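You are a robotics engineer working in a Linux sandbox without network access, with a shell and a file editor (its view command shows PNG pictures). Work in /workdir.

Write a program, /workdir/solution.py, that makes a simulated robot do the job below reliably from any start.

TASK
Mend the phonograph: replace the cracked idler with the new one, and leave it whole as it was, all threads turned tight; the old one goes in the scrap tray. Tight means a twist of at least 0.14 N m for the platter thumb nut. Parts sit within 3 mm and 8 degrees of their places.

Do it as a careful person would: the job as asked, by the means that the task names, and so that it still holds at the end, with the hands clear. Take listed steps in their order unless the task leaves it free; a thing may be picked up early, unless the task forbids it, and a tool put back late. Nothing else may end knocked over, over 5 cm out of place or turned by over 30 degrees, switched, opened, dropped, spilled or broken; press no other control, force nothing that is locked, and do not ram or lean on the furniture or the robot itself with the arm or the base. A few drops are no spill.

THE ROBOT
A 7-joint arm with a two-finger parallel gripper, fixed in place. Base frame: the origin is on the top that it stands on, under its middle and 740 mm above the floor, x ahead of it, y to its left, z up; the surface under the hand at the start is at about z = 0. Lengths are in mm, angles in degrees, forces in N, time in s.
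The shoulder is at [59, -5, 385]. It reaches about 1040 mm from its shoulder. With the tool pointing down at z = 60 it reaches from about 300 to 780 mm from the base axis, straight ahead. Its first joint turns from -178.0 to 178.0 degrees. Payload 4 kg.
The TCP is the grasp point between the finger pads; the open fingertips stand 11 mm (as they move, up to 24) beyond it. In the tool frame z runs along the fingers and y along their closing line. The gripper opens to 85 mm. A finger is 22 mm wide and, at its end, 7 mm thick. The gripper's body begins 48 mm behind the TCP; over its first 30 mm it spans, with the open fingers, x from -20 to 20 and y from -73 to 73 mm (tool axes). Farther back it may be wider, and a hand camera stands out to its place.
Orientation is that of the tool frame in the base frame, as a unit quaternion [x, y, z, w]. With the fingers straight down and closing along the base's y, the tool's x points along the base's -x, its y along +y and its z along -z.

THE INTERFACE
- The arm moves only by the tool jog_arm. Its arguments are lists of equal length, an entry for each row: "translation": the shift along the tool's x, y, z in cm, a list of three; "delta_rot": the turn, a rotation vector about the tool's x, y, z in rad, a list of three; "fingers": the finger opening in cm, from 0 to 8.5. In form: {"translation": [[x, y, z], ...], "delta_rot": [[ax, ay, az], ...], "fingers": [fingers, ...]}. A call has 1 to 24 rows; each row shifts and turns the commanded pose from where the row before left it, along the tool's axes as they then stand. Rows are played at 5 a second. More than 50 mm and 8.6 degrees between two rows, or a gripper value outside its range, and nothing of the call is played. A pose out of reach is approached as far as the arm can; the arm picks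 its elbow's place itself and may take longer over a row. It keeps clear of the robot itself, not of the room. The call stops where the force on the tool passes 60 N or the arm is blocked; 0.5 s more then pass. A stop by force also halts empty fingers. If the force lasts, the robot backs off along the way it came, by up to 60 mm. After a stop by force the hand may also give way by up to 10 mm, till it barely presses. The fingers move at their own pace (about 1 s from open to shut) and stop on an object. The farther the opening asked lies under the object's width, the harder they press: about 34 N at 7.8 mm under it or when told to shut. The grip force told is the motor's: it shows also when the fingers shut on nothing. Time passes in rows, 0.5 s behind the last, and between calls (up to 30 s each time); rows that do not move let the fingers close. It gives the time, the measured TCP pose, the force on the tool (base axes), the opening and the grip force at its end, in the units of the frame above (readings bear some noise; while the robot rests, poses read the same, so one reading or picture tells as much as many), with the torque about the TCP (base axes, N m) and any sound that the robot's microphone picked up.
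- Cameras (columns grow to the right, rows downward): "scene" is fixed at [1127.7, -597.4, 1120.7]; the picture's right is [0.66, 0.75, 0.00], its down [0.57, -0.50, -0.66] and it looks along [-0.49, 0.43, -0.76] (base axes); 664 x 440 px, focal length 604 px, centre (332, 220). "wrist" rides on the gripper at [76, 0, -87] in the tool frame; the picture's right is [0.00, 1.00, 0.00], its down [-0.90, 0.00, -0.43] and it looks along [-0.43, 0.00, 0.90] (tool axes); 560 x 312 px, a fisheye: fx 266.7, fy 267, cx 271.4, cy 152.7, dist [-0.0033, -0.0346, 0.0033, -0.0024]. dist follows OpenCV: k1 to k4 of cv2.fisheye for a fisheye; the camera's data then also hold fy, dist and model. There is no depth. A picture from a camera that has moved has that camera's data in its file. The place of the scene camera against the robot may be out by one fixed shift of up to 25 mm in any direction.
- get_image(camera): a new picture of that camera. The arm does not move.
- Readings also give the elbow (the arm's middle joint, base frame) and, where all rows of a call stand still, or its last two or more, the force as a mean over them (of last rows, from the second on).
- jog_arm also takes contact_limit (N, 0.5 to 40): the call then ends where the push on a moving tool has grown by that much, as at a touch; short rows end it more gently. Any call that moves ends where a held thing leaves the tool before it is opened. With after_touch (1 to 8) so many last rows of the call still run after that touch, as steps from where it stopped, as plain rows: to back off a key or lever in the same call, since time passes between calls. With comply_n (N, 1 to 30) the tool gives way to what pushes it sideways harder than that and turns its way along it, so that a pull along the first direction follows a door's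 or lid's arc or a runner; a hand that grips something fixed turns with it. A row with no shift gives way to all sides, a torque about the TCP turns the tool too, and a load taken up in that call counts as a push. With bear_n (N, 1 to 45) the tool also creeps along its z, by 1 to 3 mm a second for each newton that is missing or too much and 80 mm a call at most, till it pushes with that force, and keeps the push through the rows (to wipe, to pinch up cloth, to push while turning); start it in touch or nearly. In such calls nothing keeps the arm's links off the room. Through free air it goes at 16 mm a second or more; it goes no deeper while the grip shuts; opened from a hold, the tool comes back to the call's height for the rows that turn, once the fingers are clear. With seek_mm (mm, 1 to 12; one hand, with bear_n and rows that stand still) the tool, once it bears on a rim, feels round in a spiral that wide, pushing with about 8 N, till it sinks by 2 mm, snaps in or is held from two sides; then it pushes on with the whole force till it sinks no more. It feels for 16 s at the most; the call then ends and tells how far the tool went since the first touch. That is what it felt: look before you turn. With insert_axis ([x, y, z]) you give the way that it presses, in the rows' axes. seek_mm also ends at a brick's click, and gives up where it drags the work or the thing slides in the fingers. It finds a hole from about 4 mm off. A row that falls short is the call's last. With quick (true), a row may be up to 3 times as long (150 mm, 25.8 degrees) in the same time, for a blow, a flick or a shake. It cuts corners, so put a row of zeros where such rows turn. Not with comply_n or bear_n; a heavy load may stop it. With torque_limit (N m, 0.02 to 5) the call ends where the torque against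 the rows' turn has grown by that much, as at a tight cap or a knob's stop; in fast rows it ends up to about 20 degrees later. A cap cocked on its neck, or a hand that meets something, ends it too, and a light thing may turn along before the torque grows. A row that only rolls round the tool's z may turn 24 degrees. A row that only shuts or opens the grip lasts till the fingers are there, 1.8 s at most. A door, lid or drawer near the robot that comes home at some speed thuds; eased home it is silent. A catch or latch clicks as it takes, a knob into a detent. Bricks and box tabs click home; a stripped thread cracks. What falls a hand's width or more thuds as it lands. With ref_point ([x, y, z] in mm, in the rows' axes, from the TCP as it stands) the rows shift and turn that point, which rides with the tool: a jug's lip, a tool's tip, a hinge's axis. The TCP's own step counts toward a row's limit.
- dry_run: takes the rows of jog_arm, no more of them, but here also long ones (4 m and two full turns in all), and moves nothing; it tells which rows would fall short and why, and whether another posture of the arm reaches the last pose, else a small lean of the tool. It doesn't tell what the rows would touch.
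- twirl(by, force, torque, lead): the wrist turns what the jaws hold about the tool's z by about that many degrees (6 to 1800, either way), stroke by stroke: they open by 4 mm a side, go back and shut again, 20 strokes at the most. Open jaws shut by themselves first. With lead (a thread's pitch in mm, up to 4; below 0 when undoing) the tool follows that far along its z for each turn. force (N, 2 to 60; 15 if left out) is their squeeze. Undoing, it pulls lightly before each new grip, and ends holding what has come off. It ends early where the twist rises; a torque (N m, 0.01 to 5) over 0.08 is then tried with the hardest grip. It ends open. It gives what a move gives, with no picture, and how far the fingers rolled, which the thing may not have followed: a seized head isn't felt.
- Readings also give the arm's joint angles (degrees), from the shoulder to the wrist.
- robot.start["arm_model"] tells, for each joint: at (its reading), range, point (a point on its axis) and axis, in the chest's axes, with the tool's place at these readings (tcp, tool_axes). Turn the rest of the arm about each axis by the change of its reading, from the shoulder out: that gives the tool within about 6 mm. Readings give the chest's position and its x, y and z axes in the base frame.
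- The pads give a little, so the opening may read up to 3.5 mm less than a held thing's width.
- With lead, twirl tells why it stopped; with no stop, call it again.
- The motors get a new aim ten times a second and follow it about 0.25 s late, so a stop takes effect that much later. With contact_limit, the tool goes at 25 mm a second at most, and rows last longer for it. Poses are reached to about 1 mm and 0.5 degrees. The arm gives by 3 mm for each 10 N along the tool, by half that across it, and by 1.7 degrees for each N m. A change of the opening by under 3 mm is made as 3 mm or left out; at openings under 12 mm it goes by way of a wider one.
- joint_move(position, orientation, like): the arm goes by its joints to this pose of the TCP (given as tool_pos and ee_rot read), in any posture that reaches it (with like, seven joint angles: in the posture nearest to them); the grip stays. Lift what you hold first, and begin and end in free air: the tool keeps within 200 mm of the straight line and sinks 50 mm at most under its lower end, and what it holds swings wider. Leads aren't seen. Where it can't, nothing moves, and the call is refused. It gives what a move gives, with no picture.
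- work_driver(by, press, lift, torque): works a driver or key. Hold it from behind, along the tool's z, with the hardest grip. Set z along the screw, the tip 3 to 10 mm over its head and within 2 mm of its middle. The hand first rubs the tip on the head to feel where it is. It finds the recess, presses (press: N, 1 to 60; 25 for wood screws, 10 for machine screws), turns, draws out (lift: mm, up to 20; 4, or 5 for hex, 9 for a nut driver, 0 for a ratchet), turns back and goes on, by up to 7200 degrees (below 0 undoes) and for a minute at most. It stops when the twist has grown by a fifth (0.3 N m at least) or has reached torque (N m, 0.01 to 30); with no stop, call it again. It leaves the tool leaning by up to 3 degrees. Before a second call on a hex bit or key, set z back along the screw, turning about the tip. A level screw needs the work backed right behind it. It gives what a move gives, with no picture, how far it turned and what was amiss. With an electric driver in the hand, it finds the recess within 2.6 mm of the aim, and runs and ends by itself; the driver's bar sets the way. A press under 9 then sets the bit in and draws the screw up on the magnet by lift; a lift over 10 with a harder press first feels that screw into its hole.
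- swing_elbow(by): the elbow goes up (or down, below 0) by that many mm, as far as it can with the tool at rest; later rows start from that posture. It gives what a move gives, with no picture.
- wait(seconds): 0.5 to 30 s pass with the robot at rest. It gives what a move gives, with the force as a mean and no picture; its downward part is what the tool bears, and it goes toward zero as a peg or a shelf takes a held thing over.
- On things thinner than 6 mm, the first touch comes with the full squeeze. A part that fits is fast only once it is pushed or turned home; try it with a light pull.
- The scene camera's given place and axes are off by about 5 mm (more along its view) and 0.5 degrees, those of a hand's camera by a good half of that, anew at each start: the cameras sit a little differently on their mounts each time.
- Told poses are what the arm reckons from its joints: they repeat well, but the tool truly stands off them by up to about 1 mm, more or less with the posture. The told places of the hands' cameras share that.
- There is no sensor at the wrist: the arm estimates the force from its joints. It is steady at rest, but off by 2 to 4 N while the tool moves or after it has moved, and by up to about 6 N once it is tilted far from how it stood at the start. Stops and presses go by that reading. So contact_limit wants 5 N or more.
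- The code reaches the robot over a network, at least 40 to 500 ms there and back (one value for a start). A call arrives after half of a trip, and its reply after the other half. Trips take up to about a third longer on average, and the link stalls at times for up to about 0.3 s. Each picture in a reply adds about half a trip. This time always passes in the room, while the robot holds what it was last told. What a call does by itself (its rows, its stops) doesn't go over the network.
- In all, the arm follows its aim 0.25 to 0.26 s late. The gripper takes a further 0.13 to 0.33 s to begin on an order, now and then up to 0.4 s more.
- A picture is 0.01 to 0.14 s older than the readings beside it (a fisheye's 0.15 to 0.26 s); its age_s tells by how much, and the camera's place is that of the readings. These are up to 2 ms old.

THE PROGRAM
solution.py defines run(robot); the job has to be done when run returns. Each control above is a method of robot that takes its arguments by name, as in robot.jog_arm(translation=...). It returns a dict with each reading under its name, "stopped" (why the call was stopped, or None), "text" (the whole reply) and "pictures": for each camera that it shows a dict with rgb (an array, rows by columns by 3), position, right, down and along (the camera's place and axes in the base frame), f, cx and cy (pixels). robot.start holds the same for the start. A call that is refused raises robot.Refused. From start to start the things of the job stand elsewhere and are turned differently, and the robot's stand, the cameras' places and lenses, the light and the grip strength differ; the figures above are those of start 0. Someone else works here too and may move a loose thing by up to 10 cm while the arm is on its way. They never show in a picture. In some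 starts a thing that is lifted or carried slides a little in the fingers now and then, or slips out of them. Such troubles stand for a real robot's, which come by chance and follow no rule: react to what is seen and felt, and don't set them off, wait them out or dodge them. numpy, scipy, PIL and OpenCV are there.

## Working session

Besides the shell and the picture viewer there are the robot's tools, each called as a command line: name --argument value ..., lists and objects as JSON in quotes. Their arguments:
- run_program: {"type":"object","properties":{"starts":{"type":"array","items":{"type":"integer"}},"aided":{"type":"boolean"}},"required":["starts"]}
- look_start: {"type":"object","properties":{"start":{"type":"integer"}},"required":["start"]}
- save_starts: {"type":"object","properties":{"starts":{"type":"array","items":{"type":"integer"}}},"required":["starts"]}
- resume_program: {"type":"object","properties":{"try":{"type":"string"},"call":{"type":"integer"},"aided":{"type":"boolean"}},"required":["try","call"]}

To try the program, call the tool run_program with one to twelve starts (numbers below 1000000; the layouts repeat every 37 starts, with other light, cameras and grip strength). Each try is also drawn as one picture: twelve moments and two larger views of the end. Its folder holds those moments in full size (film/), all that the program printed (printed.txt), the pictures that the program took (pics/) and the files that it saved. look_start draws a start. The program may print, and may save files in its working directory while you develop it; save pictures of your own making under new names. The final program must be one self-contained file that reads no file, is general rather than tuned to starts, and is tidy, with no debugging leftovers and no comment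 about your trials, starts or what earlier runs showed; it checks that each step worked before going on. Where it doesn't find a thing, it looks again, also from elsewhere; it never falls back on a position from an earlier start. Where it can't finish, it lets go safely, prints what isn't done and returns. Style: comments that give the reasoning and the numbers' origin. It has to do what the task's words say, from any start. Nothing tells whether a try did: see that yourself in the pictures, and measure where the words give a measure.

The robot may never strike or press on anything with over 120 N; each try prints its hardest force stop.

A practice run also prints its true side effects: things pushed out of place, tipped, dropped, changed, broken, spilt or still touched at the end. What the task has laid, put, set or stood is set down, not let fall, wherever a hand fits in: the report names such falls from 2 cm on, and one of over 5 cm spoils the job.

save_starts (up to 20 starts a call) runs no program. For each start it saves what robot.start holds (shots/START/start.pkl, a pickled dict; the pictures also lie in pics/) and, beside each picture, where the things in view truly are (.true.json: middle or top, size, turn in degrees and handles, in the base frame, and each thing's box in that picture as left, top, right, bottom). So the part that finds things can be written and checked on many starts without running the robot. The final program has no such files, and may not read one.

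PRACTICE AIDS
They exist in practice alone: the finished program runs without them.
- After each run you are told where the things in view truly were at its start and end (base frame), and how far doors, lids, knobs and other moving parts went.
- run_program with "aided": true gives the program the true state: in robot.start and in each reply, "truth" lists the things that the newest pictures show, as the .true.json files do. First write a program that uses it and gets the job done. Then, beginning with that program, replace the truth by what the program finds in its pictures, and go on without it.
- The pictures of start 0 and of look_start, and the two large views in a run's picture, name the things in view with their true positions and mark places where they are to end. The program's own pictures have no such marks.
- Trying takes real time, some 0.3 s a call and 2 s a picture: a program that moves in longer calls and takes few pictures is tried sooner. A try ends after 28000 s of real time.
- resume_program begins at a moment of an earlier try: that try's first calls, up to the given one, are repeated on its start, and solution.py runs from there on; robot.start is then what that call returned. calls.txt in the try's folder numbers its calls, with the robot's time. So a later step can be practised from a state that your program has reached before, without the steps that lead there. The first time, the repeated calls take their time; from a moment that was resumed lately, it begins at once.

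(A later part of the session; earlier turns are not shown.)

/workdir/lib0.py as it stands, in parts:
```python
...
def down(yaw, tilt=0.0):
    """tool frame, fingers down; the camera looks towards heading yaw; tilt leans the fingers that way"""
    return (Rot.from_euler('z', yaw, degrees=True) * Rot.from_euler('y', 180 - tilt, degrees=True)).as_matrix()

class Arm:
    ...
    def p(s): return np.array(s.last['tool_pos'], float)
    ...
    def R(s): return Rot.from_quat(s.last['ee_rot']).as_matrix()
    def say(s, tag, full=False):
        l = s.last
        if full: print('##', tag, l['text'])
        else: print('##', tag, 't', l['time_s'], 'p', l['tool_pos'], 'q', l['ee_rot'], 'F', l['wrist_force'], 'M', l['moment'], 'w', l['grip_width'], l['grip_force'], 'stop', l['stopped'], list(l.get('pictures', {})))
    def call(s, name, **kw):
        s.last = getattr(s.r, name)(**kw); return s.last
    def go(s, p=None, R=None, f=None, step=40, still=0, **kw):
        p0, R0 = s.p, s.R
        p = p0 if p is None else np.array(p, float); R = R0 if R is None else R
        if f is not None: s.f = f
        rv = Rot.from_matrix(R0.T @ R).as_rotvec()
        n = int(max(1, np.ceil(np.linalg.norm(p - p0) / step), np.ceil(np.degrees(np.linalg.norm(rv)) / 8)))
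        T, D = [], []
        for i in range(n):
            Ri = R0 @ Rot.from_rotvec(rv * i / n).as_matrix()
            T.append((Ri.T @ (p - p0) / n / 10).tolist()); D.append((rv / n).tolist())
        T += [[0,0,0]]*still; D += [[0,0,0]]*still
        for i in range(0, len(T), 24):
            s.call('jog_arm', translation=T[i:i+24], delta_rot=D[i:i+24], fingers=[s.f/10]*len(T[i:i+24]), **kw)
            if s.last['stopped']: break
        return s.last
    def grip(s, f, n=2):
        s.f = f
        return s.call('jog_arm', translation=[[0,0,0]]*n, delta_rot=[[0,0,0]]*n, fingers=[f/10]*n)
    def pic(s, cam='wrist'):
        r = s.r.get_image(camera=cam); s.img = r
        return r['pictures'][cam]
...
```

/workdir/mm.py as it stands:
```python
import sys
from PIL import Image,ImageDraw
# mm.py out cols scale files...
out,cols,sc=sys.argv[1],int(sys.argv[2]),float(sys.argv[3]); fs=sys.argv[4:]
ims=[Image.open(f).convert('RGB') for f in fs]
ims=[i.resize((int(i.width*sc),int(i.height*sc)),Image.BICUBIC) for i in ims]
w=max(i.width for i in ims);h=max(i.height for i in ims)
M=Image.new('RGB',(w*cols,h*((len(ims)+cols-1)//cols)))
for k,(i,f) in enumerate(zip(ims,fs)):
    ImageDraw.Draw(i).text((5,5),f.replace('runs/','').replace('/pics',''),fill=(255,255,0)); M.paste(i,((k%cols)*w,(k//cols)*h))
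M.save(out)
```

```bash
cd /workdir && cat > ex1.py <<'E'
def tr(r):
    for t in r.get('truth',[]):
        if t['name'] not in ('scrap tray','phonograph leaflet'): print('    ',t)
def run(robot):
    a = Arm(robot)
    for i in range(4):
        a.call('twirl', by=-1800, force=30, lead=-1.25); a.say('twirl', True); a.pic(); tr(a.img)
        if a.last['grip_force']>5: break
E
cat lib0.py ex1.py > solution.py; cat runs/006_start0/calls.txt
```

```text
1 7.9 s joint_move
2 9.1 s jog_arm
3 9.1 s get_image
4 10.6 s jog_arm
5 10.7 s get_image
6 12.2 s jog_arm
7 12.2 s get_image
8 14.3 s jog_arm
9 14.3 s get_image
10 85.8 s twirl
11 85.8 s get_image
12 85.9 s get_image
```

resume_program --try "006_start0" --call 10 --aided true

```text
start 0: the program ran to its end; ended at 266 s after 6 calls; force stops 0; side effects: ph nut is still touched; picture: runs/007_start0/film.png
truly, at the start (base frame, mm): phonograph deck middle [387.0, -48.0, 61.0], turned -4.0 degrees; new idler middle [731.0, -88.0, 6.0], turned 80.0 degrees; phonograph platter middle [357.0, -46.0, 87.0], turned -4.0 degrees; platter thumb nut middle [357.0, -46.0, 120.0], turned -4.0 degrees; scrap tray top [742.0, 46.0, 4.0], turned 76.0 degrees
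truly, at the end (base frame, mm): phonograph deck middle [387.0, -48.0, 61.0], turned -4.0 degrees; new idler middle [731.0, -88.0, 6.0], turned 80.0 degrees; phonograph platter middle [357.0, -46.0, 87.0], turned -4.0 degrees; platter thumb nut middle [357.0, -46.0, 131.0], turned 28.0 degrees; scrap tray top [742.0, 46.0, 4.0], turned 76.0 degrees; scrap tray middle [742.0, 46.0, 11.0], turned 76.0 degrees; phonograph leaflet middle [688.0, 234.0, 133.0], turned 0.0 degrees
w idler', 'centre': [731.0, -88.0, 6.0], 'size': [44.0, 44.0, 12.0], 'yaw': 80.0, 'tilt': 0, 'foot_top_z': [0.0, 12.0]}
     {'name': 'phonograph platter', 'centre': [357.0, -46.0, 87.0], 'size': [170.0, 170.0, 48.0], 'yaw': -4.0, 'tilt': 0, 'foot_top_z': [63.0, 111.0]}
     {'name': 'platter thumb nut', 'centre': [357.0, -46.0, 124.0], 'size': [28.0, 28.0, 17.0], 'yaw': 27.0, 'tilt': 0, 'foot_top_z': [116.0, 133.0]}
## twirl time_s: 229.2
tool_pos: [356.2, -45.4, 144.2]
ee_rot: [-0.34, 0.94, -0.002, 0.0]
wrist_force: [0.8, -0.2, -1.6]
mean force: [0.81, -0.26, -1.68]
moment: [-0.03, -0.13, 0.07]
grip_width: 41.7
grip_force: 0.1
joint angles: [-48.4, 44.8, -57.5, 132.0, 65.5, 41.1, 161.4]
elbow: [248.2, -223.9, 687.0]
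chest position: [0.0, -0.1, 384.8]
chest axes: [[1.0, 0.0, 0.0], [0.0, 1.0, 0.0], [0.0, 0.0, 1.0]]
fingers rolled: -720.0
strokes: 5
     {'name': 'phonograph deck', 'centre': [387.0, -48.0, 61.0], 'size': [280.0, 210.0, 121.0], 'yaw': -4.0, 'tilt': 0, 'foot_top_z': [0.0, 121.0]}
     {'name': 'new idler', 'centre': [731.0, -88.0, 6.0], 'size': [44.0, 44.0, 12.0], 'yaw': 80.0, 'tilt': 0, 'foot_top_z': [0.0, 12.0]}
     {'name': 'phonograph platter', 'centre': [357.0, -46.0, 87.0], 'size': [170.0, 170.0, 48.0], 'yaw': -4.0, 'tilt': 0, 'foot_top_z': [63.0, 111.0]}
     {'name': 'platter thumb nut', 'centre': [357.0, -45.0, 126.0], 'size': [28.0, 28.0, 17.0], 'yaw': 27.0, 'tilt': 0, 'foot_top_z': [117.0, 134.0]}
## twirl time_s: 266.1
tool_pos: [356.4, -46.0, 149.6]
ee_rot: [-0.341, 0.94, -0.002, 0.001]
wrist_force: [-0.9, -0.3, -1.4]
moment: [-0.05, -0.15, -0.01]
grip_width: 27.7
grip_force: 33.9
joint angles: [-49.2, 44.0, -58.4, 131.8, 63.9, 41.4, 162.9]
elbow: [242.2, -224.1, 690.9]
chest position: [0.0, -0.1, 384.8]
chest axes: [[1.0, 0.0, 0.0], [0.0, 1.0, 0.0], [0.0, 0.0, 1.0]]
fingers rolled: -360.0
strokes: 3
stopped: it has come off its thread and is still held
     {'name': 'phonograph deck', 'centre': [387.0, -48.0, 61.0], 'size': [280.0, 210.0, 121.0], 'yaw': -4.0, 'tilt': 0, 'foot_top_z': [0.0, 121.0]}
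     {'name': 'new idler', 'centre': [731.0, -88.0, 6.0], 'size': [44.0, 44.0, 12.0], 'yaw': 80.0, 'tilt': 0, 'foot_top_z': [0.0, 12.0]}
     {'name': 'phonograph platter', 'centre': [357.0, -46.0, 87.0], 'size': [170.0, 170.0, 48.0], 'yaw': -4.0, 'tilt': 0, 'foot_top_z': [63.0, 111.0]}
     {'name': 'platter thumb nut', 'centre': [357.0, -46.0, 131.0], 'size': [28.0, 28.0, 17.0], 'yaw': 28.0, 'tilt': 1, 'foot_top_z': [122.0, 140.0]}
```

```bash
cd /workdir && cat runs/007_start0/calls.txt; cat > ex1.py <<'E'
def tr(r):
    for t in r.get('truth',[]):
        if t['name'] not in ('scrap tray','phonograph leaflet','phonograph deck'): print('    ',t)
def run(robot):
    a = Arm(robot); a.f=0
    a.go(a.p+[0,0,30], step=10); a.say('lift'); a.pic()
    a.go([357,-46,220], down(179)); a.say('turned'); a.pic()
    a.go([430,-220,220], down(179)); 
    a.go([430,-220,45], down(179)); a.pic(); tr(a.img)
    a.go([430,-220,15], down(179), step=3, contact_limit=6); a.say('touch', True)
    a.grip(45); a.say('open'); a.pic(); tr(a.img)
    a.go([430,-220,80]); a.pic()
    a.go([430,-220,200],f=60);
    a.go([357,-46,200], down(179)); a.pic()
    a.go([357,-46,150], down(179)); a.pic()
    a.go([357,-46,118], down(179),step=10); a.pic()
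    a.grip(0); a.say('hub'); a.pic()
    a.go([357,-46,190], step=8); a.say('lift'); a.pic(); tr(a.img); a.pic('scene')
    a.go([357,-46,230]); 
    a.go([340,200,230]); 
    a.go([340,200,75]); a.say('low'); a.pic(); tr(a.img)
    a.go([340,200,40], step=3, contact_limit=8); a.say('touch', True)
    a.grip(60); a.pic(); tr(a.img)
    a.go([340,200,240]);
    a.go([357,-46,240], f=85); a.pic(); tr(a.img)
    a.go([330,-70,170]); a.pic(); tr(a.img); a.pic('scene')
E
cat lib0.py ex1.py > solution.py
```

```text
1 7.9 s joint_move
2 9.1 s jog_arm
3 9.1 s get_image
4 10.6 s jog_arm
5 10.7 s get_image
6 12.2 s jog_arm
7 12.2 s get_image
8 14.3 s jog_arm
9 14.3 s get_image
10 85.8 s twirl
11 156.7 s twirl
12 156.7 s get_image
13 229.2 s twirl
14 229.2 s get_image
15 266.1 s twirl
16 266.2 s get_image
```

resume_program --try "007_start0" --call 15 --aided true

```text
start 0: the program ran to its end; ended at 310 s after 40 calls; force stops 0; side effects: none; picture: runs/008_start0/film.png
truly, at the start (base frame, mm): phonograph deck middle [387.0, -48.0, 61.0], turned -4.0 degrees; new idler middle [731.0, -88.0, 6.0], turned 80.0 degrees; phonograph platter middle [357.0, -46.0, 87.0], turned -4.0 degrees; platter thumb nut middle [357.0, -46.0, 120.0], turned -4.0 degrees; scrap tray top [742.0, 46.0, 4.0], turned 76.0 degrees
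truly, at the end (base frame, mm): phonograph deck middle [387.0, -48.0, 61.0], turned -4.0 degrees; new idler middle [731.0, -88.0, 6.0], turned 80.0 degrees; phonograph platter middle [357.0, -46.0, 87.0], turned -4.0 degrees; platter thumb nut middle [306.0, -45.0, 104.0], turned 100.0 degrees; scrap tray top [742.0, 46.0, 4.0], turned 76.0 degrees; phonograph leaflet middle [688.0, 234.0, 133.0], turned 0.0 degrees
 'foot_top_z': [63.0, 111.0]}
     {'name': 'platter thumb nut', 'centre': [306.0, -45.0, 104.0], 'size': [28.0, 28.0, 17.0], 'yaw': 100.0, 'tilt': 0, 'foot_top_z': [95.0, 112.0]}
## low t 300.2 p [339.6, 199.0, 75.0] q [0.785, -0.611, 0.081, 0.052] F [-0.4, 0.1, -0.7] M [-0.14, -0.01, 0.02] w 0.0 27.6 stop None []
     {'name': 'new idler', 'centre': [731.0, -88.0, 6.0], 'size': [44.0, 44.0, 12.0], 'yaw': 80.0, 'tilt': 0, 'foot_top_z': [0.0, 12.0]}
     {'name': 'phonograph platter', 'centre': [357.0, -46.0, 87.0], 'size': [170.0, 170.0, 48.0], 'yaw': -4.0, 'tilt': 0, 'foot_top_z': [63.0, 111.0]}
     {'name': 'platter thumb nut', 'centre': [306.0, -45.0, 104.0], 'size': [28.0, 28.0, 17.0], 'yaw': 100.0, 'tilt': 0, 'foot_top_z': [95.0, 112.0]}
## touch time_s: 303.2
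tool_pos: [340.2, 200.0, 40.6]
ee_rot: [0.785, -0.612, 0.081, 0.051]
wrist_force: [-0.1, -1.2, -1.5]
moment: [0.09, -0.18, 0.08]
grip_width: 0.0
grip_force: 27.1
joint angles: [-0.4, 92.4, -81.0, 120.6, 94.5, 94.3, 163.4]
elbow: [481.0, -13.2, 373.9]
joints allow a turn about the tool's z of: [340.0, -10.0]
chest position: [0.0, -0.1, 384.8]
chest axes: [[1.0, 0.0, 0.0], [0.0, 1.0, 0.0], [0.0, 0.0, 1.0]]
     {'name': 'new idler', 'centre': [731.0, -88.0, 6.0], 'size': [44.0, 44.0, 12.0], 'yaw': 80.0, 'tilt': 0, 'foot_top_z': [0.0, 12.0]}
     {'name': 'phonograph platter', 'centre': [357.0, -46.0, 87.0], 'size': [170.0, 170.0, 48.0], 'yaw': -4.0, 'tilt': 0, 'foot_top_z': [63.0, 111.0]}
     {'name': 'platter thumb nut', 'centre': [306.0, -45.0, 104.0], 'size': [28.0, 28.0, 17.0], 'yaw': 100.0, 'tilt': 0, 'foot_top_z': [95.0, 112.0]}
     {'name': 'new idler', 'centre': [731.0, -88.0, 6.0], 'size': [44.0, 44.0, 12.0], 'yaw': 80.0, 'tilt': 0, 'foot_top_z': [0.0, 12.0]}
     {'name': 'phonograph platter', 'centre': [357.0, -46.0, 87.0], 'size': [170.0, 170.0, 48.0], 'yaw': -4.0, 'tilt': 0, 'foot_top_z': [63.0, 111.0]}
     {'name': 'platter thumb nut', 'centre': [306.0, -45.0, 104.0], 'size': [28.0, 28.0, 17.0], 'yaw': 100.0, 'tilt': 0, 'foot_top_z': [95.0, 112.0]}
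     {'name': 'new idler', 'centre': [731.0, -88.0, 6.0], 'size': [44.0, 44.0, 12.0], 'yaw': 80.0, 'tilt': 0, 'foot_top_z': [0.0, 12.0]}
     {'name': 'phonograph platter', 'centre': [357.0, -46.0, 87.0], 'size': [170.0, 170.0, 48.0], 'yaw': -4.0, 'tilt': 0, 'foot_top_z': [63.0, 111.0]}
     {'name': 'platter thumb nut', 'centre': [306.0, -45.0, 104.0], 'size': [28.0, 28.0, 17.0], 'yaw': 100.0, 'tilt': 0, 'foot_top_z': [95.0, 112.0]}
```

```bash
cd /workdir && grep -v "^     {" runs/008_start0/printed.txt | cut -c1-200; ls runs/008_start0/pics/*.png; python3 mm.py v/a.png 3 1.1 $(ls runs/008_start0/pics/*wrist.png | head -12)
```

```text
## lift t 267.3 p [356.0, -45.9, 180.1] q [-0.341, 0.94, -0.003, 0.001] F [0.3, -0.6, -3.3] M [0.22, -0.09, -0.03] w 27.7 33.8 stop None []
## turned t 269.6 p [356.0, -45.6, 190.8] q [-0.643, 0.766, -0.004, 0.002] F [-0.9, 1.9, -3.0] M [-0.31, -0.17, -0.05] w 27.7 33.7 stop None []
## touch time_s: 286.9
tool_pos: [303.4, -39.7, 148.9]
ee_rot: [0.783, -0.615, 0.075, 0.052]
wrist_force: [0.2, 0.7, -3.4]
moment: [-0.33, -0.04, 0.03]
grip_width: 27.7
grip_force: 33.7
joint angles: [-38.0, 94.6, -112.6, 144.7, 73.6, 117.2, 175.5]
elbow: [381.8, -269.2, 357.1]
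joints allow a turn about the tool's z of: [360.0, 0.0]
chest position: [0.0, -0.1, 384.8]
chest axes: [[1.0, 0.0, 0.0], [0.0, 1.0, 0.0], [0.0, 0.0, 1.0]]
## open t 288.3 p [303.5, -39.7, 148.9] q [0.783, -0.615, 0.075, 0.052] F [0.3, 0.7, -2.4] M [-0.34, -0.01, 0.03] w 44.9 0.0 stop None []
## hub t 295.0 p [304.0, -39.0, 149.2] q [0.786, -0.611, 0.08, 0.052] F [-0.2, -0.2, -2.6] M [-0.11, -0.2, 0.14] w 0.0 27.6 stop None []
## lift t 295.8 p [305.5, -38.8, 151.9] q [0.786, -0.611, 0.08, 0.052] F [-0.8, 0.1, -1.5] M [-0.21, -0.15, -0.01] w 0.0 27.2 stop None []
## low t 300.2 p [339.6, 199.0, 75.0] q [0.785, -0.611, 0.081, 0.052] F [-0.4, 0.1, -0.7] M [-0.14, -0.01, 0.02] w 0.0 27.6 stop None []
## touch time_s: 303.2
tool_pos: [340.2, 200.0, 40.6]
ee_rot: [0.785, -0.612, 0.081, 0.051]
wrist_force: [-0.1, -1.2, -1.5]
moment: [0.09, -0.18, 0.08]
grip_width: 0.0
grip_force: 27.1
joint angles: [-0.4, 92.4, -81.0, 120.6, 94.5, 94.3, 163.4]
elbow: [481.0, -13.2, 373.9]
joints allow a turn about the tool's z of: [340.0, -10.0]
chest position: [0.0, -0.1, 384.8]
chest axes: [[1.0, 0.0, 0.0], [0.0, 1.0, 0.0], [0.0, 0.0, 1.0]]
runs/008_start0/pics/026_wrist.png
runs/008_start0/pics/028_wrist.png
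runs/008_start0/pics/031_wrist.png
runs/008_start0/pics/038_wrist.png
runs/008_start0/pics/040_wrist.png
runs/008_start0/pics/043_wrist.png
runs/008_start0/pics/045_wrist.png
runs/008_start0/pics/047_wrist.png
runs/008_start0/pics/049_wrist.png
runs/008_start0/pics/051_wrist.png
runs/008_start0/pics/052_scene.png
runs/008_start0/pics/056_wrist.png
runs/008_start0/pics/059_wrist.png
runs/008_start0/pics/062_wrist.png
runs/008_start0/pics/064_wrist.png
runs/008_start0/pics/065_scene.png
```

View /workdir/v/a.png

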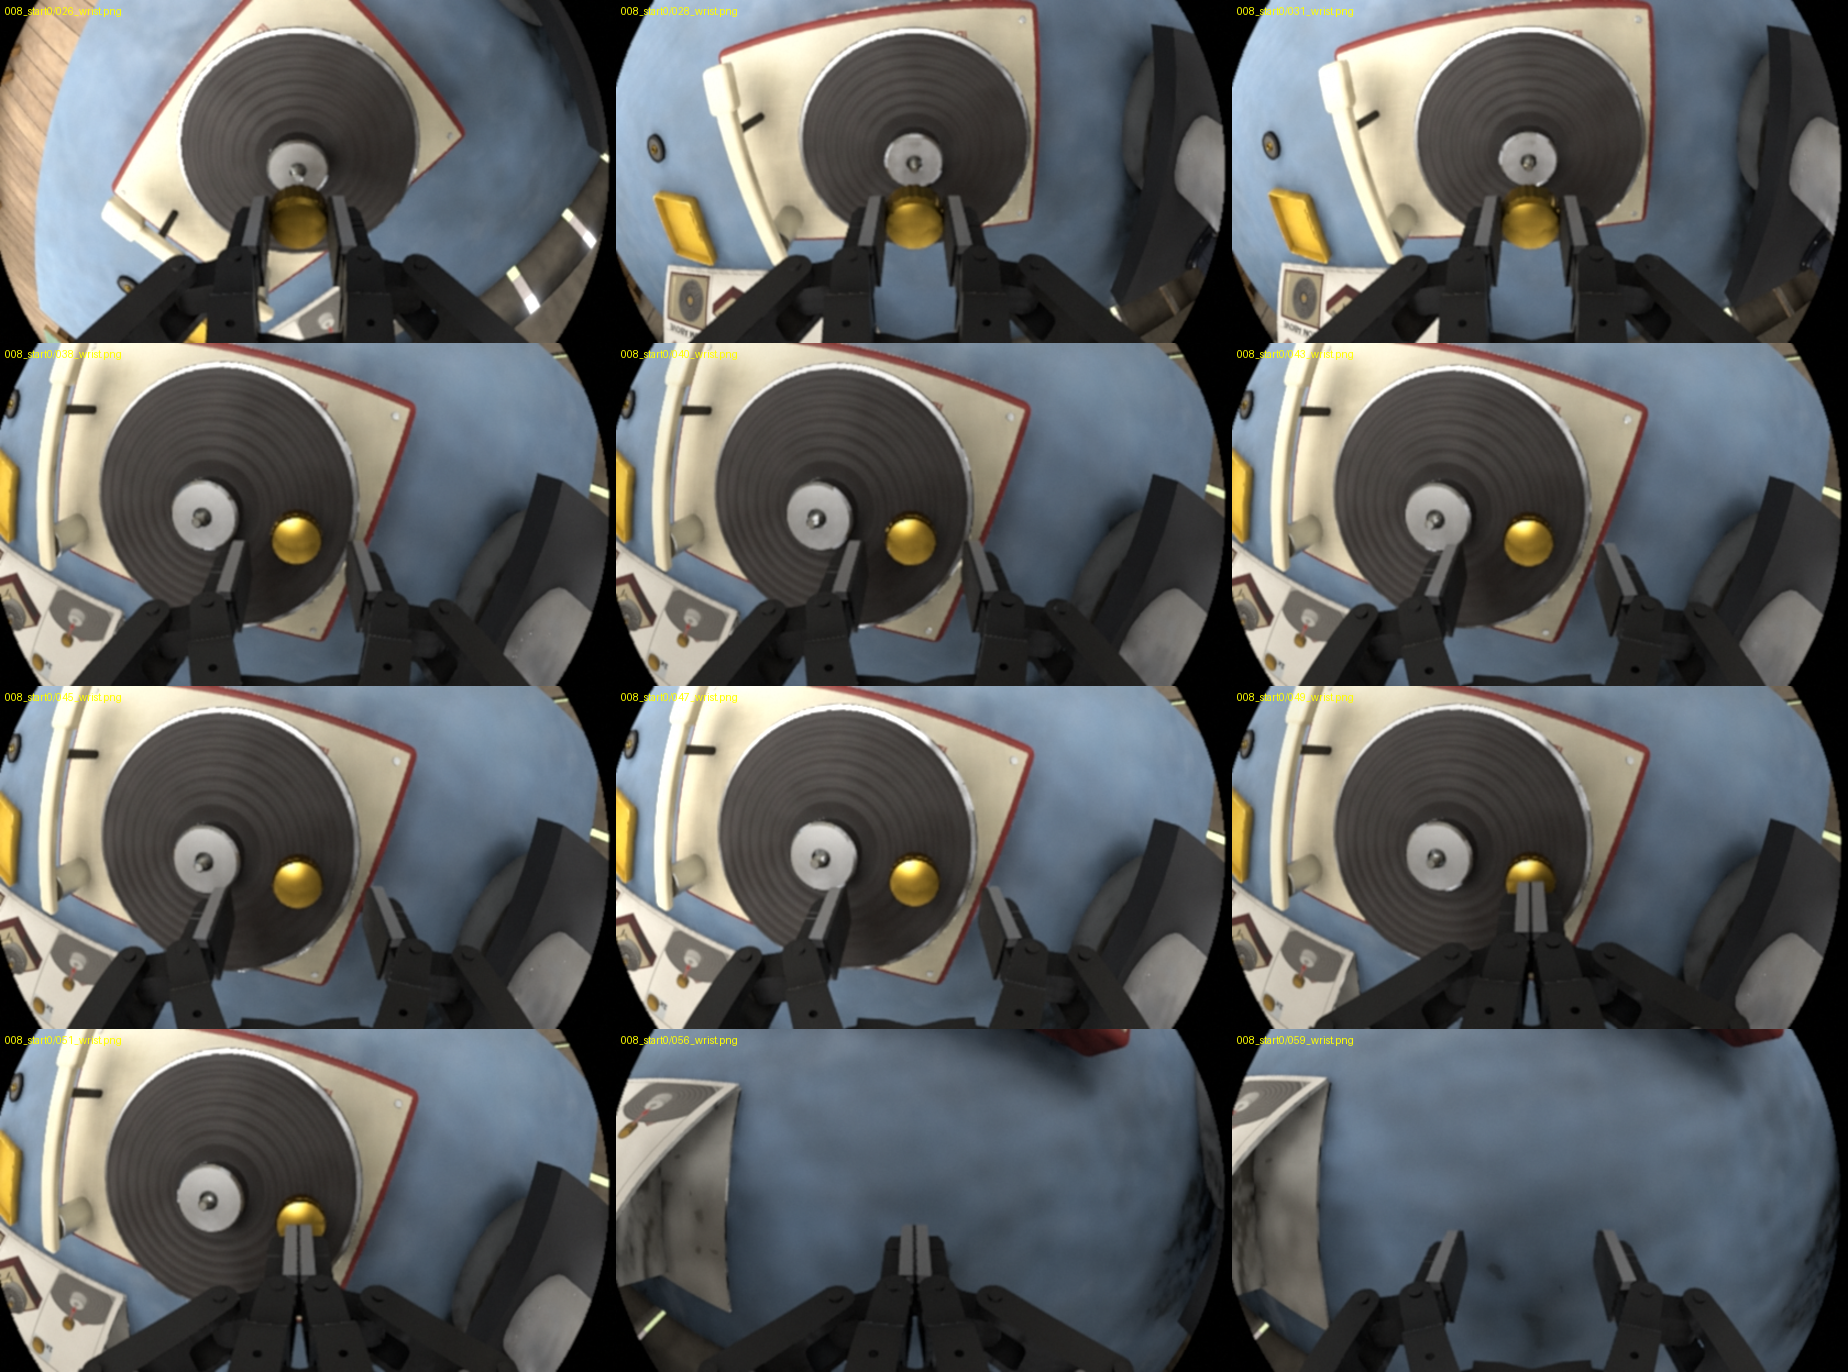

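```bash
cd /workdir && python3 - <<'E'
s=open('lib0.py').read()
old=s[s.index("        rv = Rot.from_matrix(R0.T @ R).as_rotvec()"):s.index("        T += [[0,0,0]]*still")]
new='''        def split(R):
            z = R[:,2]; ax = np.cross([0,0,-1.], z); n=np.linalg.norm(ax)
            lean = ax/n*np.arctan2(n,-z[2]) if n>1e-9 else np.zeros(3)
            U = Rot.from_rotvec(-lean).as_matrix() @ R
            return lean, np.degrees(np.arctan2(U[1,1],U[0,1]))-90
        az=lambda p: np.degrees(np.arctan2(p[1],p[0]-60))
        l0,y0=split(R0); l1,y1=split(R)
        j7=s.last['joint angles'][6]
        y0 += 360*round((j7-(y0-az(p0)-180))/360)
        if R is R0: y1=y0
        else: y1 += 360*round((0-(y1-az(p)-180))/360)
        n = int(max(1, np.ceil(np.linalg.norm(p - p0) / step), np.ceil((abs(y1-y0)+np.degrees(np.linalg.norm(l1-l0))) / 8)))
        Rs=[Rot.from_rotvec(l0+(l1-l0)*i/n).as_matrix()@down(y0+(y1-y0)*i/n) for i in range(n+1)]
        T, D = [], []
        for i in range(n):
            T.append((Rs[i].T @ (p - p0) / n / 10).tolist()); D.append(Rot.from_matrix(Rs[i].T@Rs[i+1]).as_rotvec().tolist())
'''
s=s.replace(old,new)
s=s.replace("            if s.last['stopped']: break\n","            if 'out of reach' in s.last['text']: raise Exception(s.last['text'])\n            if s.last['stopped']: break\n")
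open('lib0.py','w').write(s)
E
cat lib0.py ex1.py > solution.py
```

```text
(no output)
```

resume_program --try "007_start0" --call 15 --aided true

```text
start 0: the program ran to its end; ended at 306 s after 38 calls; force stops 0; side effects: none; picture: runs/009_start0/film.png
truly, at the start (base frame, mm): phonograph deck middle [387.0, -48.0, 61.0], turned -4.0 degrees; new idler middle [731.0, -88.0, 6.0], turned 80.0 degrees; phonograph platter middle [357.0, -46.0, 87.0], turned -4.0 degrees; platter thumb nut middle [357.0, -46.0, 120.0], turned -4.0 degrees; scrap tray top [742.0, 46.0, 4.0], turned 76.0 degrees
truly, at the end (base frame, mm): phonograph deck middle [387.0, -48.0, 61.0], turned -4.0 degrees; new idler middle [731.0, -88.0, 6.0], turned 80.0 degrees; phonograph platter middle [340.0, 201.0, 24.0], turned -4.0 degrees; idler cap middle [320.0, -91.0, 81.0], turned -4.0 degrees; platter thumb nut middle [430.0, -220.0, 9.0], turned 167.0 degrees; cracked idler middle [320.0, -91.0, 69.0], turned -4.0 degrees; scrap tray top [742.0, 46.0, 4.0], turned 76.0 degrees
 0.002]
wrist_force: [-0.4, 0.9, -4.9]
moment: [0.01, -0.1, 0.04]
grip_width: 37.8
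grip_force: 33.5
joint angles: [33.6, 46.2, -2.6, 126.2, 15.2, 7.9, -51.7]
elbow: [316.0, 164.0, 676.1]
joints allow a turn about the tool's z of: [210.0, -290.0]
chest position: [0.0, -0.1, 384.8]
chest axes: [[1.0, 0.0, 0.0], [0.0, 1.0, 0.0], [0.0, 0.0, 1.0]]
stopped in row 9: the force on the tool changed by as much as was asked; the commanded pose now lies on the row's line, as far along as the tool got
     {'name': 'new idler', 'centre': [731.0, -88.0, 6.0], 'size': [44.0, 44.0, 12.0], 'yaw': 80.0, 'tilt': 0, 'foot_top_z': [0.0, 12.0]}
     {'name': 'phonograph platter', 'centre': [340.0, 201.0, 24.0], 'size': [170.0, 170.0, 48.0], 'yaw': -4.0, 'tilt': 0, 'foot_top_z': [0.0, 48.0]}
     {'name': 'platter thumb nut', 'centre': [430.0, -220.0, 9.0], 'size': [28.0, 28.0, 17.0], 'yaw': 167.0, 'tilt': 0, 'foot_top_z': [0.0, 17.0]}
     {'name': 'cracked idler', 'centre': [320.0, -91.0, 69.0], 'size': [44.0, 44.0, 12.0], 'yaw': -4.0, 'tilt': 0, 'foot_top_z': [63.0, 75.0]}
     {'name': 'new idler', 'centre': [731.0, -88.0, 6.0], 'size': [44.0, 44.0, 12.0], 'yaw': 80.0, 'tilt': 0, 'foot_top_z': [0.0, 12.0]}
     {'name': 'phonograph platter', 'centre': [340.0, 201.0, 24.0], 'size': [170.0, 170.0, 48.0], 'yaw': -4.0, 'tilt': 0, 'foot_top_z': [0.0, 48.0]}
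     {'name': 'idler cap', 'centre': [320.0, -91.0, 81.0], 'size': [16.0, 16.0, 11.0], 'yaw': -4.0, 'tilt': 0, 'foot_top_z': [75.0, 86.0]}
     {'name': 'platter thumb nut', 'centre': [430.0, -220.0, 9.0], 'size': [28.0, 28.0, 17.0], 'yaw': 167.0, 'tilt': 0, 'foot_top_z': [0.0, 17.0]}
     {'name': 'cracked idler', 'centre': [320.0, -91.0, 69.0], 'size': [44.0, 44.0, 12.0], 'yaw': -4.0, 'tilt': 0, 'foot_top_z': [63.0, 75.0]}
     {'name': 'new idler', 'centre': [731.0, -88.0, 6.0], 'size': [44.0, 44.0, 12.0], 'yaw': 80.0, 'tilt': 0, 'foot_top_z': [0.0, 12.0]}
     {'name': 'phonograph platter', 'centre': [340.0, 201.0, 24.0], 'size': [170.0, 170.0, 48.0], 'yaw': -4.0, 'tilt': 0, 'foot_top_z': [0.0, 48.0]}
     {'name': 'idler cap', 'centre': [320.0, -91.0, 81.0], 'size': [16.0, 16.0, 11.0], 'yaw': -4.0, 'tilt': 0, 'foot_top_z': [75.0, 86.0]}
     {'name': 'platter thumb nut', 'centre': [430.0, -220.0, 9.0], 'size': [28.0, 28.0, 17.0], 'yaw': 167.0, 'tilt': 0, 'foot_top_z': [0.0, 17.0]}
     {'name': 'cracked idler', 'centre': [320.0, -91.0, 69.0], 'size': [44.0, 44.0, 12.0], 'yaw': -4.0, 'tilt': 0, 'foot_top_z': [63.0, 75.0]}
```

```bash
cd /workdir && grep -E "^##|^tool_pos|^wrist_f|stopped" runs/009_start0/printed.txt | cut -c1-200; python3 mm.py v/a.png 3 1.1 $(ls runs/009_start0/pics/*wrist.png | sed -n '2p;4p;5p;6p;7p;9p;10p;11p;13p');  python3 mm.py v/b.png 2 1.7 $(ls runs/009_start0/pics/*wrist.png | tail -2); cat runs/009_start0/calls.txt | tail -3
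```

```text
## lift t 267.3 p [356.0, -45.9, 180.1] q [-0.341, 0.94, -0.003, 0.001] F [0.3, -0.6, -3.3] M [0.22, -0.09, -0.03] w 27.7 33.8 stop None []
## turned t 274.1 p [356.2, -45.7, 219.2] q [1.0, -0.008, -0.002, -0.001] F [-0.1, 1.0, -2.2] M [-0.24, -0.06, -0.09] w 27.7 33.9 stop None []
## touch time_s: 280.0
tool_pos: [430.1, -219.6, 27.1]
wrist_force: [-0.7, 1.0, -0.5]
stopped in row 9: the force on the tool changed by as much as was asked; the commanded pose now lies on the row's line, as far along as the tool got
## open t 281.4 p [430.1, -219.7, 27.0] q [1.0, -0.006, 0.001, 0.0] F [-0.3, 0.8, -0.8] M [-0.25, -0.21, 0.12] w 44.9 0.1 stop None []
## hub t 289.8 p [358.1, -46.1, 118.3] q [1.0, -0.01, 0.001, 0.002] F [-0.5, -0.3, -1.1] M [0.1, -0.32, 0.1] w 37.8 33.6 stop None []
## lift t 292.2 p [356.8, -46.3, 191.3] q [1.0, -0.01, 0.001, 0.002] F [-0.7, 0.0, -6.1] M [-0.07, -0.2, -0.02] w 37.8 33.4 stop None []
## low t 296.5 p [340.3, 200.3, 74.9] q [1.0, -0.01, 0.001, 0.002] F [-0.6, 0.1, -5.4] M [-0.08, -0.27, -0.01] w 37.8 33.6 stop None []
## touch time_s: 299.0
tool_pos: [340.9, 200.1, 55.6]
wrist_force: [-0.4, 0.9, -4.9]
stopped in row 9: the force on the tool changed by as much as was asked; the commanded pose now lies on the row's line, as far along as the tool got
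51 306.0 s jog_arm
52 306.1 s get_image
53 306.2 s get_image
```

View /workdir/v/a.png

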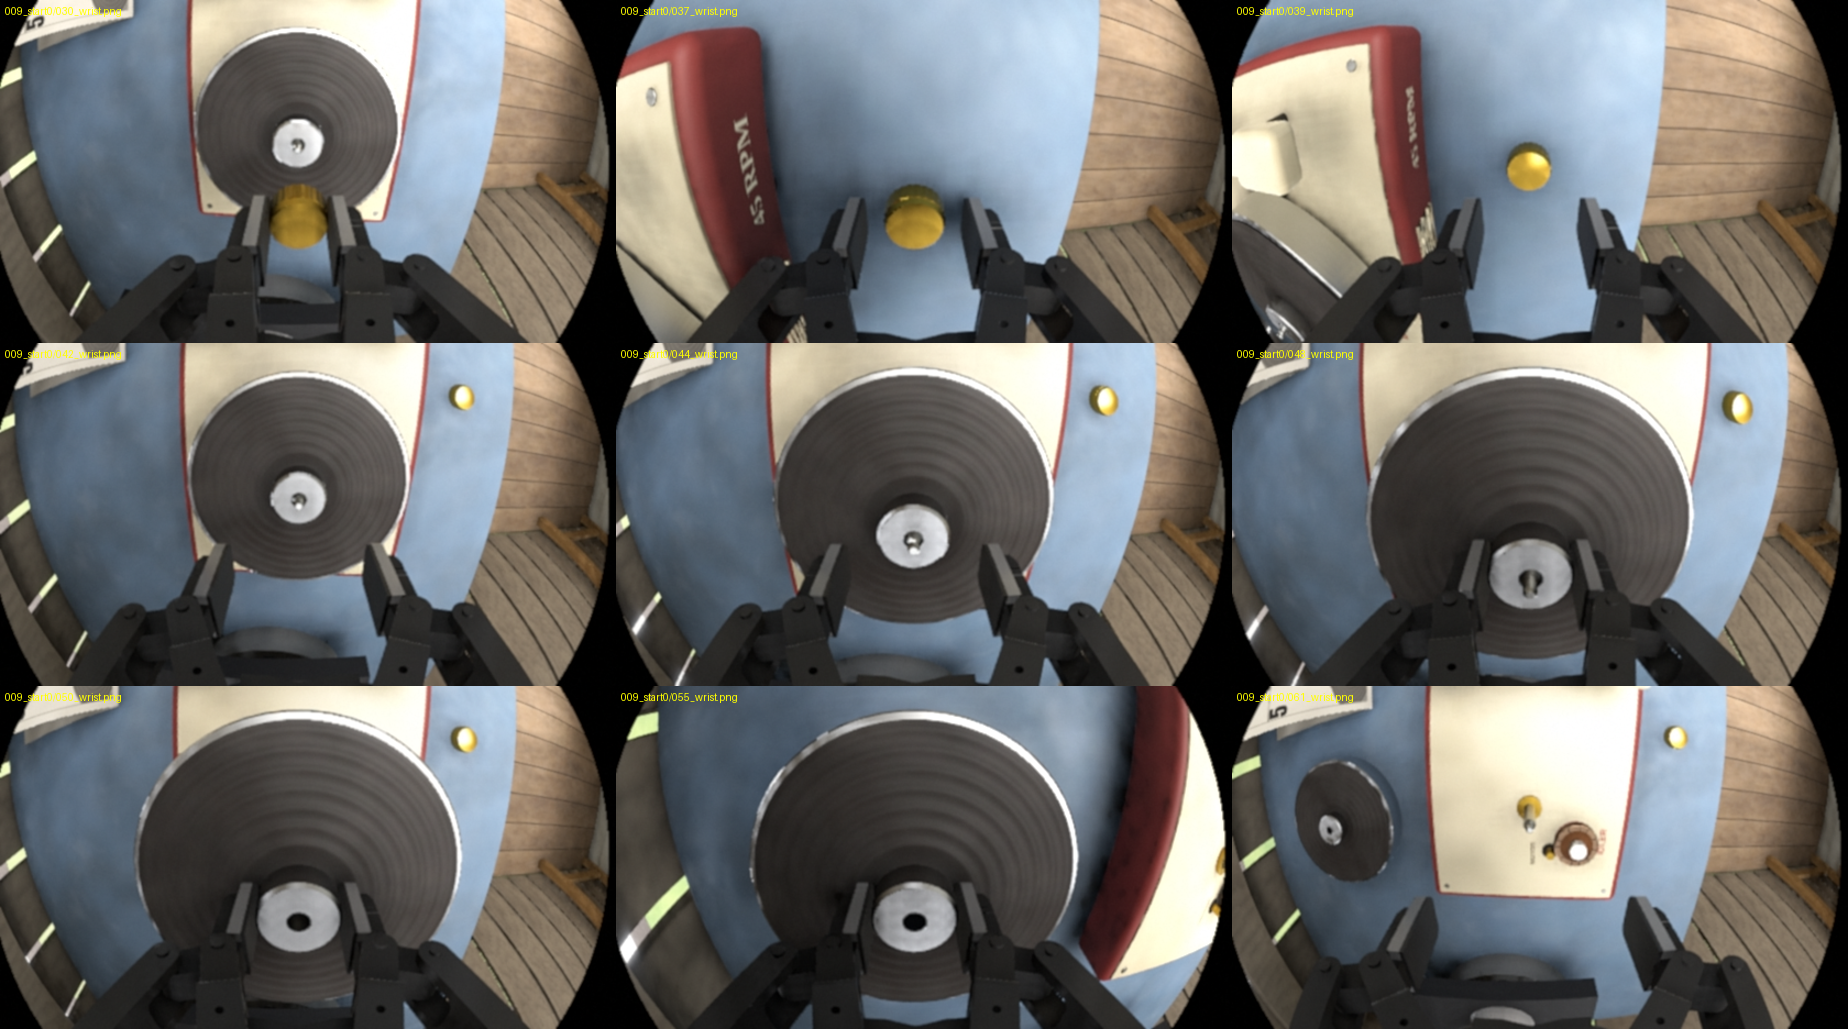

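View /workdir/v/b.png

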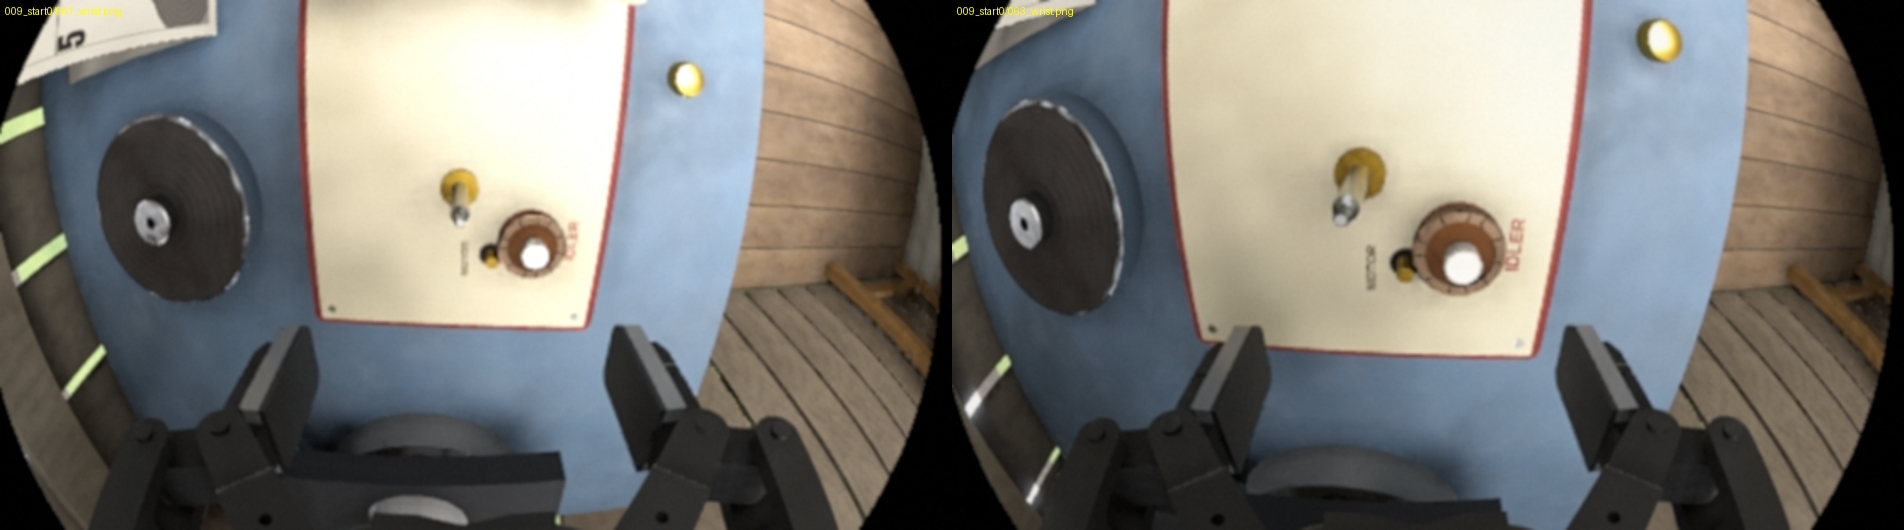

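```bash
cd /workdir && cat > ex1.py <<'E'
def tr(r):
    for t in r.get('truth',[]):
        if t['name'] not in ('scrap tray','phonograph leaflet','phonograph deck'): print('    ',t['name'],t['centre'],t['yaw'],t['tilt'],t['foot_top_z'])
def run(robot):
    a = Arm(robot); a.f=40
    S=np.array([320,-91.,0]); Z=np.array([0,0,1.]); Y=down(240)
    a.go(S+Z*150, Y); a.say('above'); a.pic()
    a.go(S+Z*101, Y, step=10); a.say('at cap'); a.pic()
    a.grip(0); a.say('cap gripped',True); a.pic()
    for i in range(8):
        a.go(a.p+Z*2, Y, still=2); a.say('pull')
    a.go(S+Z*140, Y); a.pic(); tr(a.img)
    a.go(S+Z*170, Y)
    C=np.array([350,-220.,0])
    a.go(C+Z*170, Y); a.go(C+Z*40, Y); a.go(C+Z*15, Y, step=3, contact_limit=6); a.say('cap down')
    a.grip(35); a.pic(); tr(a.img)
    a.go(C+Z*70, Y); a.pic()
    a.go(C+Z*170, Y, f=60); a.go(S+Z*170, Y); a.go(S+Z*130, Y); a.pic()
    a.go(S+Z*87, Y, step=10); a.pic()
    a.grip(0); a.say('idler gripped'); a.pic()
    for i in range(5):
        a.go(a.p+Z*3, Y, still=2); a.say('pull')
    a.go(S+Z*140, Y); a.pic(); tr(a.img)
    a.go(S+Z*200, Y)
    T=np.array([742,46.,0]); Y2=down(180)
    a.go(T+Z*200,Y2); a.go(T+Z*50,Y2); a.go(T+Z*15,Y2,step=3,contact_limit=6); a.say('tray'); a.grip(55); a.pic(); tr(a.img)
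    a.go(T+Z*100,Y2); a.pic()
    for f in (0,16,28,44,60,85):
        Q=np.array([640,-150.,0])
        a.go(Q+Z*50,Y2,f=f,still=4); a.go(Q+Z*0,Y2,step=2,contact_limit=5,); a.say('table %d'%f)
    N=np.array([731,-88.,0])
    a.go(N+Z*100,Y2,f=60); a.pic()
    a.go(N+Z*60,Y2); a.pic()
    a.go(N+Z*24,Y2,step=10); a.pic(); a.grip(0); a.say('new'); a.pic()
    a.go(N+Z*200,Y2); a.go(S+Z*200,Y); a.go(S+Z*130,Y); a.pic(); a.go(S+Z*115,Y); a.pic(); tr(a.img)
E
cat lib0.py ex1.py > solution.py
```

```text
(no output)
```

resume_program --try "009_start0" --call 51 --aided true

```text
start 0: the program ran to its end; ended at 404 s after 73 calls; force stops 0; side effects: ph idler is still touched; picture: runs/010_start0/film.png
truly, at the start (base frame, mm): phonograph deck middle [387.0, -48.0, 61.0], turned -4.0 degrees; new idler middle [731.0, -88.0, 6.0], turned 80.0 degrees; phonograph platter middle [357.0, -46.0, 87.0], turned -4.0 degrees; platter thumb nut middle [357.0, -46.0, 120.0], turned -4.0 degrees; scrap tray top [742.0, 46.0, 4.0], turned 76.0 degrees
truly, at the end (base frame, mm): phonograph deck middle [387.0, -48.0, 61.0], turned -4.0 degrees; new idler middle [320.0, -92.0, 97.0], turned 139.0 degrees; phonograph platter middle [340.0, 201.0, 24.0], turned -4.0 degrees; idler cap middle [350.0, -220.0, 6.0], turned -4.0 degrees; platter thumb nut middle [430.0, -220.0, 9.0], turned 167.0 degrees; cracked idler middle [742.0, 46.0, 10.0], turned -64.0 degrees; scrap tray top [742.0, 46.0, 4.0], turned 76.0 degrees
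1, -0.15, -0.01] w 43.7 33.3 stop stopped in row 10: the force on the tool changed by as much as was asked; the commanded pose now lies on the row's line, as far along as the tool got []
     new idler [731.0, -88.0, 6.0] 80.0 0 [0.0, 12.0]
     phonograph platter [340.0, 201.0, 24.0] -4.0 0 [0.0, 48.0]
     platter thumb nut [430.0, -220.0, 9.0] 167.0 0 [0.0, 17.0]
     cracked idler [742.0, 46.0, 10.0] -64.0 0 [4.0, 16.0]
## table 0 t 361.8 p [640.6, -150.1, 24.0] q [1.0, -0.001, 0.001, 0.001] F [0.4, 0.1, -1.1] M [-0.05, 0.04, -0.02] w 0.0 27.2 stop stopped in row 16: the force on the tool changed by as much as was asked; the commanded pose now lies on the row's line, as far along as the tool got []
## table 16 t 367.1 p [640.0, -150.1, 24.4] q [1.0, -0.001, 0.001, 0.001] F [-1.2, -1.1, 0.2] M [0.16, -0.3, 0.09] w 16.0 0.2 stop stopped in row 16: the force on the tool changed by as much as was asked; the commanded pose now lies on the row's line, as far along as the tool got []
## table 28 t 372.5 p [640.0, -149.8, 23.6] q [1.0, -0.001, 0.0, 0.0] F [-0.3, 1.5, -1.6] M [-0.26, 0.0, 0.02] w 28.1 0.2 stop stopped in row 16: the force on the tool changed by as much as was asked; the commanded pose now lies on the row's line, as far along as the tool got []
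## table 44 t 378.1 p [640.0, -150.3, 21.8] q [1.0, 0.002, 0.0, 0.0] F [-1.2, 0.4, -1.0] M [-0.06, -0.32, 0.1] w 44.1 0.0 stop stopped in row 17: the force on the tool changed by as much as was asked; the commanded pose now lies on the row's line, as far along as the tool got []
## table 60 t 384.1 p [640.0, -149.3, 18.9] q [1.0, -0.003, -0.001, 0.0] F [-0.6, 0.1, -0.7] M [-0.01, -0.11, 0.0] w 60.1 0.3 stop stopped in row 20: the force on the tool changed by as much as was asked; the commanded pose now lies on the row's line, as far along as the tool got []
## table 85 t 391.0 p [640.2, -151.0, 10.9] q [1.0, -0.003, 0.0, -0.001] F [-1.6, 1.0, -1.1] M [-0.21, -0.25, -0.08] w 85.0 0.4 stop stopped in row 24: the force on the tool changed by as much as was asked; the commanded pose now lies on the row's line, as far along as the tool got []
## new t 397.0 p [731.9, -88.2, 24.3] q [1.0, 0.001, 0.002, 0.0] F [-0.4, 0.5, -0.6] M [-0.05, -0.19, 0.03] w 43.7 32.8 stop None []
     new idler [320.0, -92.0, 97.0] 139.0 0 [91.0, 103.0]
     phonograph platter [340.0, 201.0, 24.0] -4.0 0 [0.0, 48.0]
     idler cap [350.0, -220.0, 6.0] -4.0 0 [0.0, 11.0]
     platter thumb nut [430.0, -220.0, 9.0] 167.0 0 [0.0, 17.0]
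```

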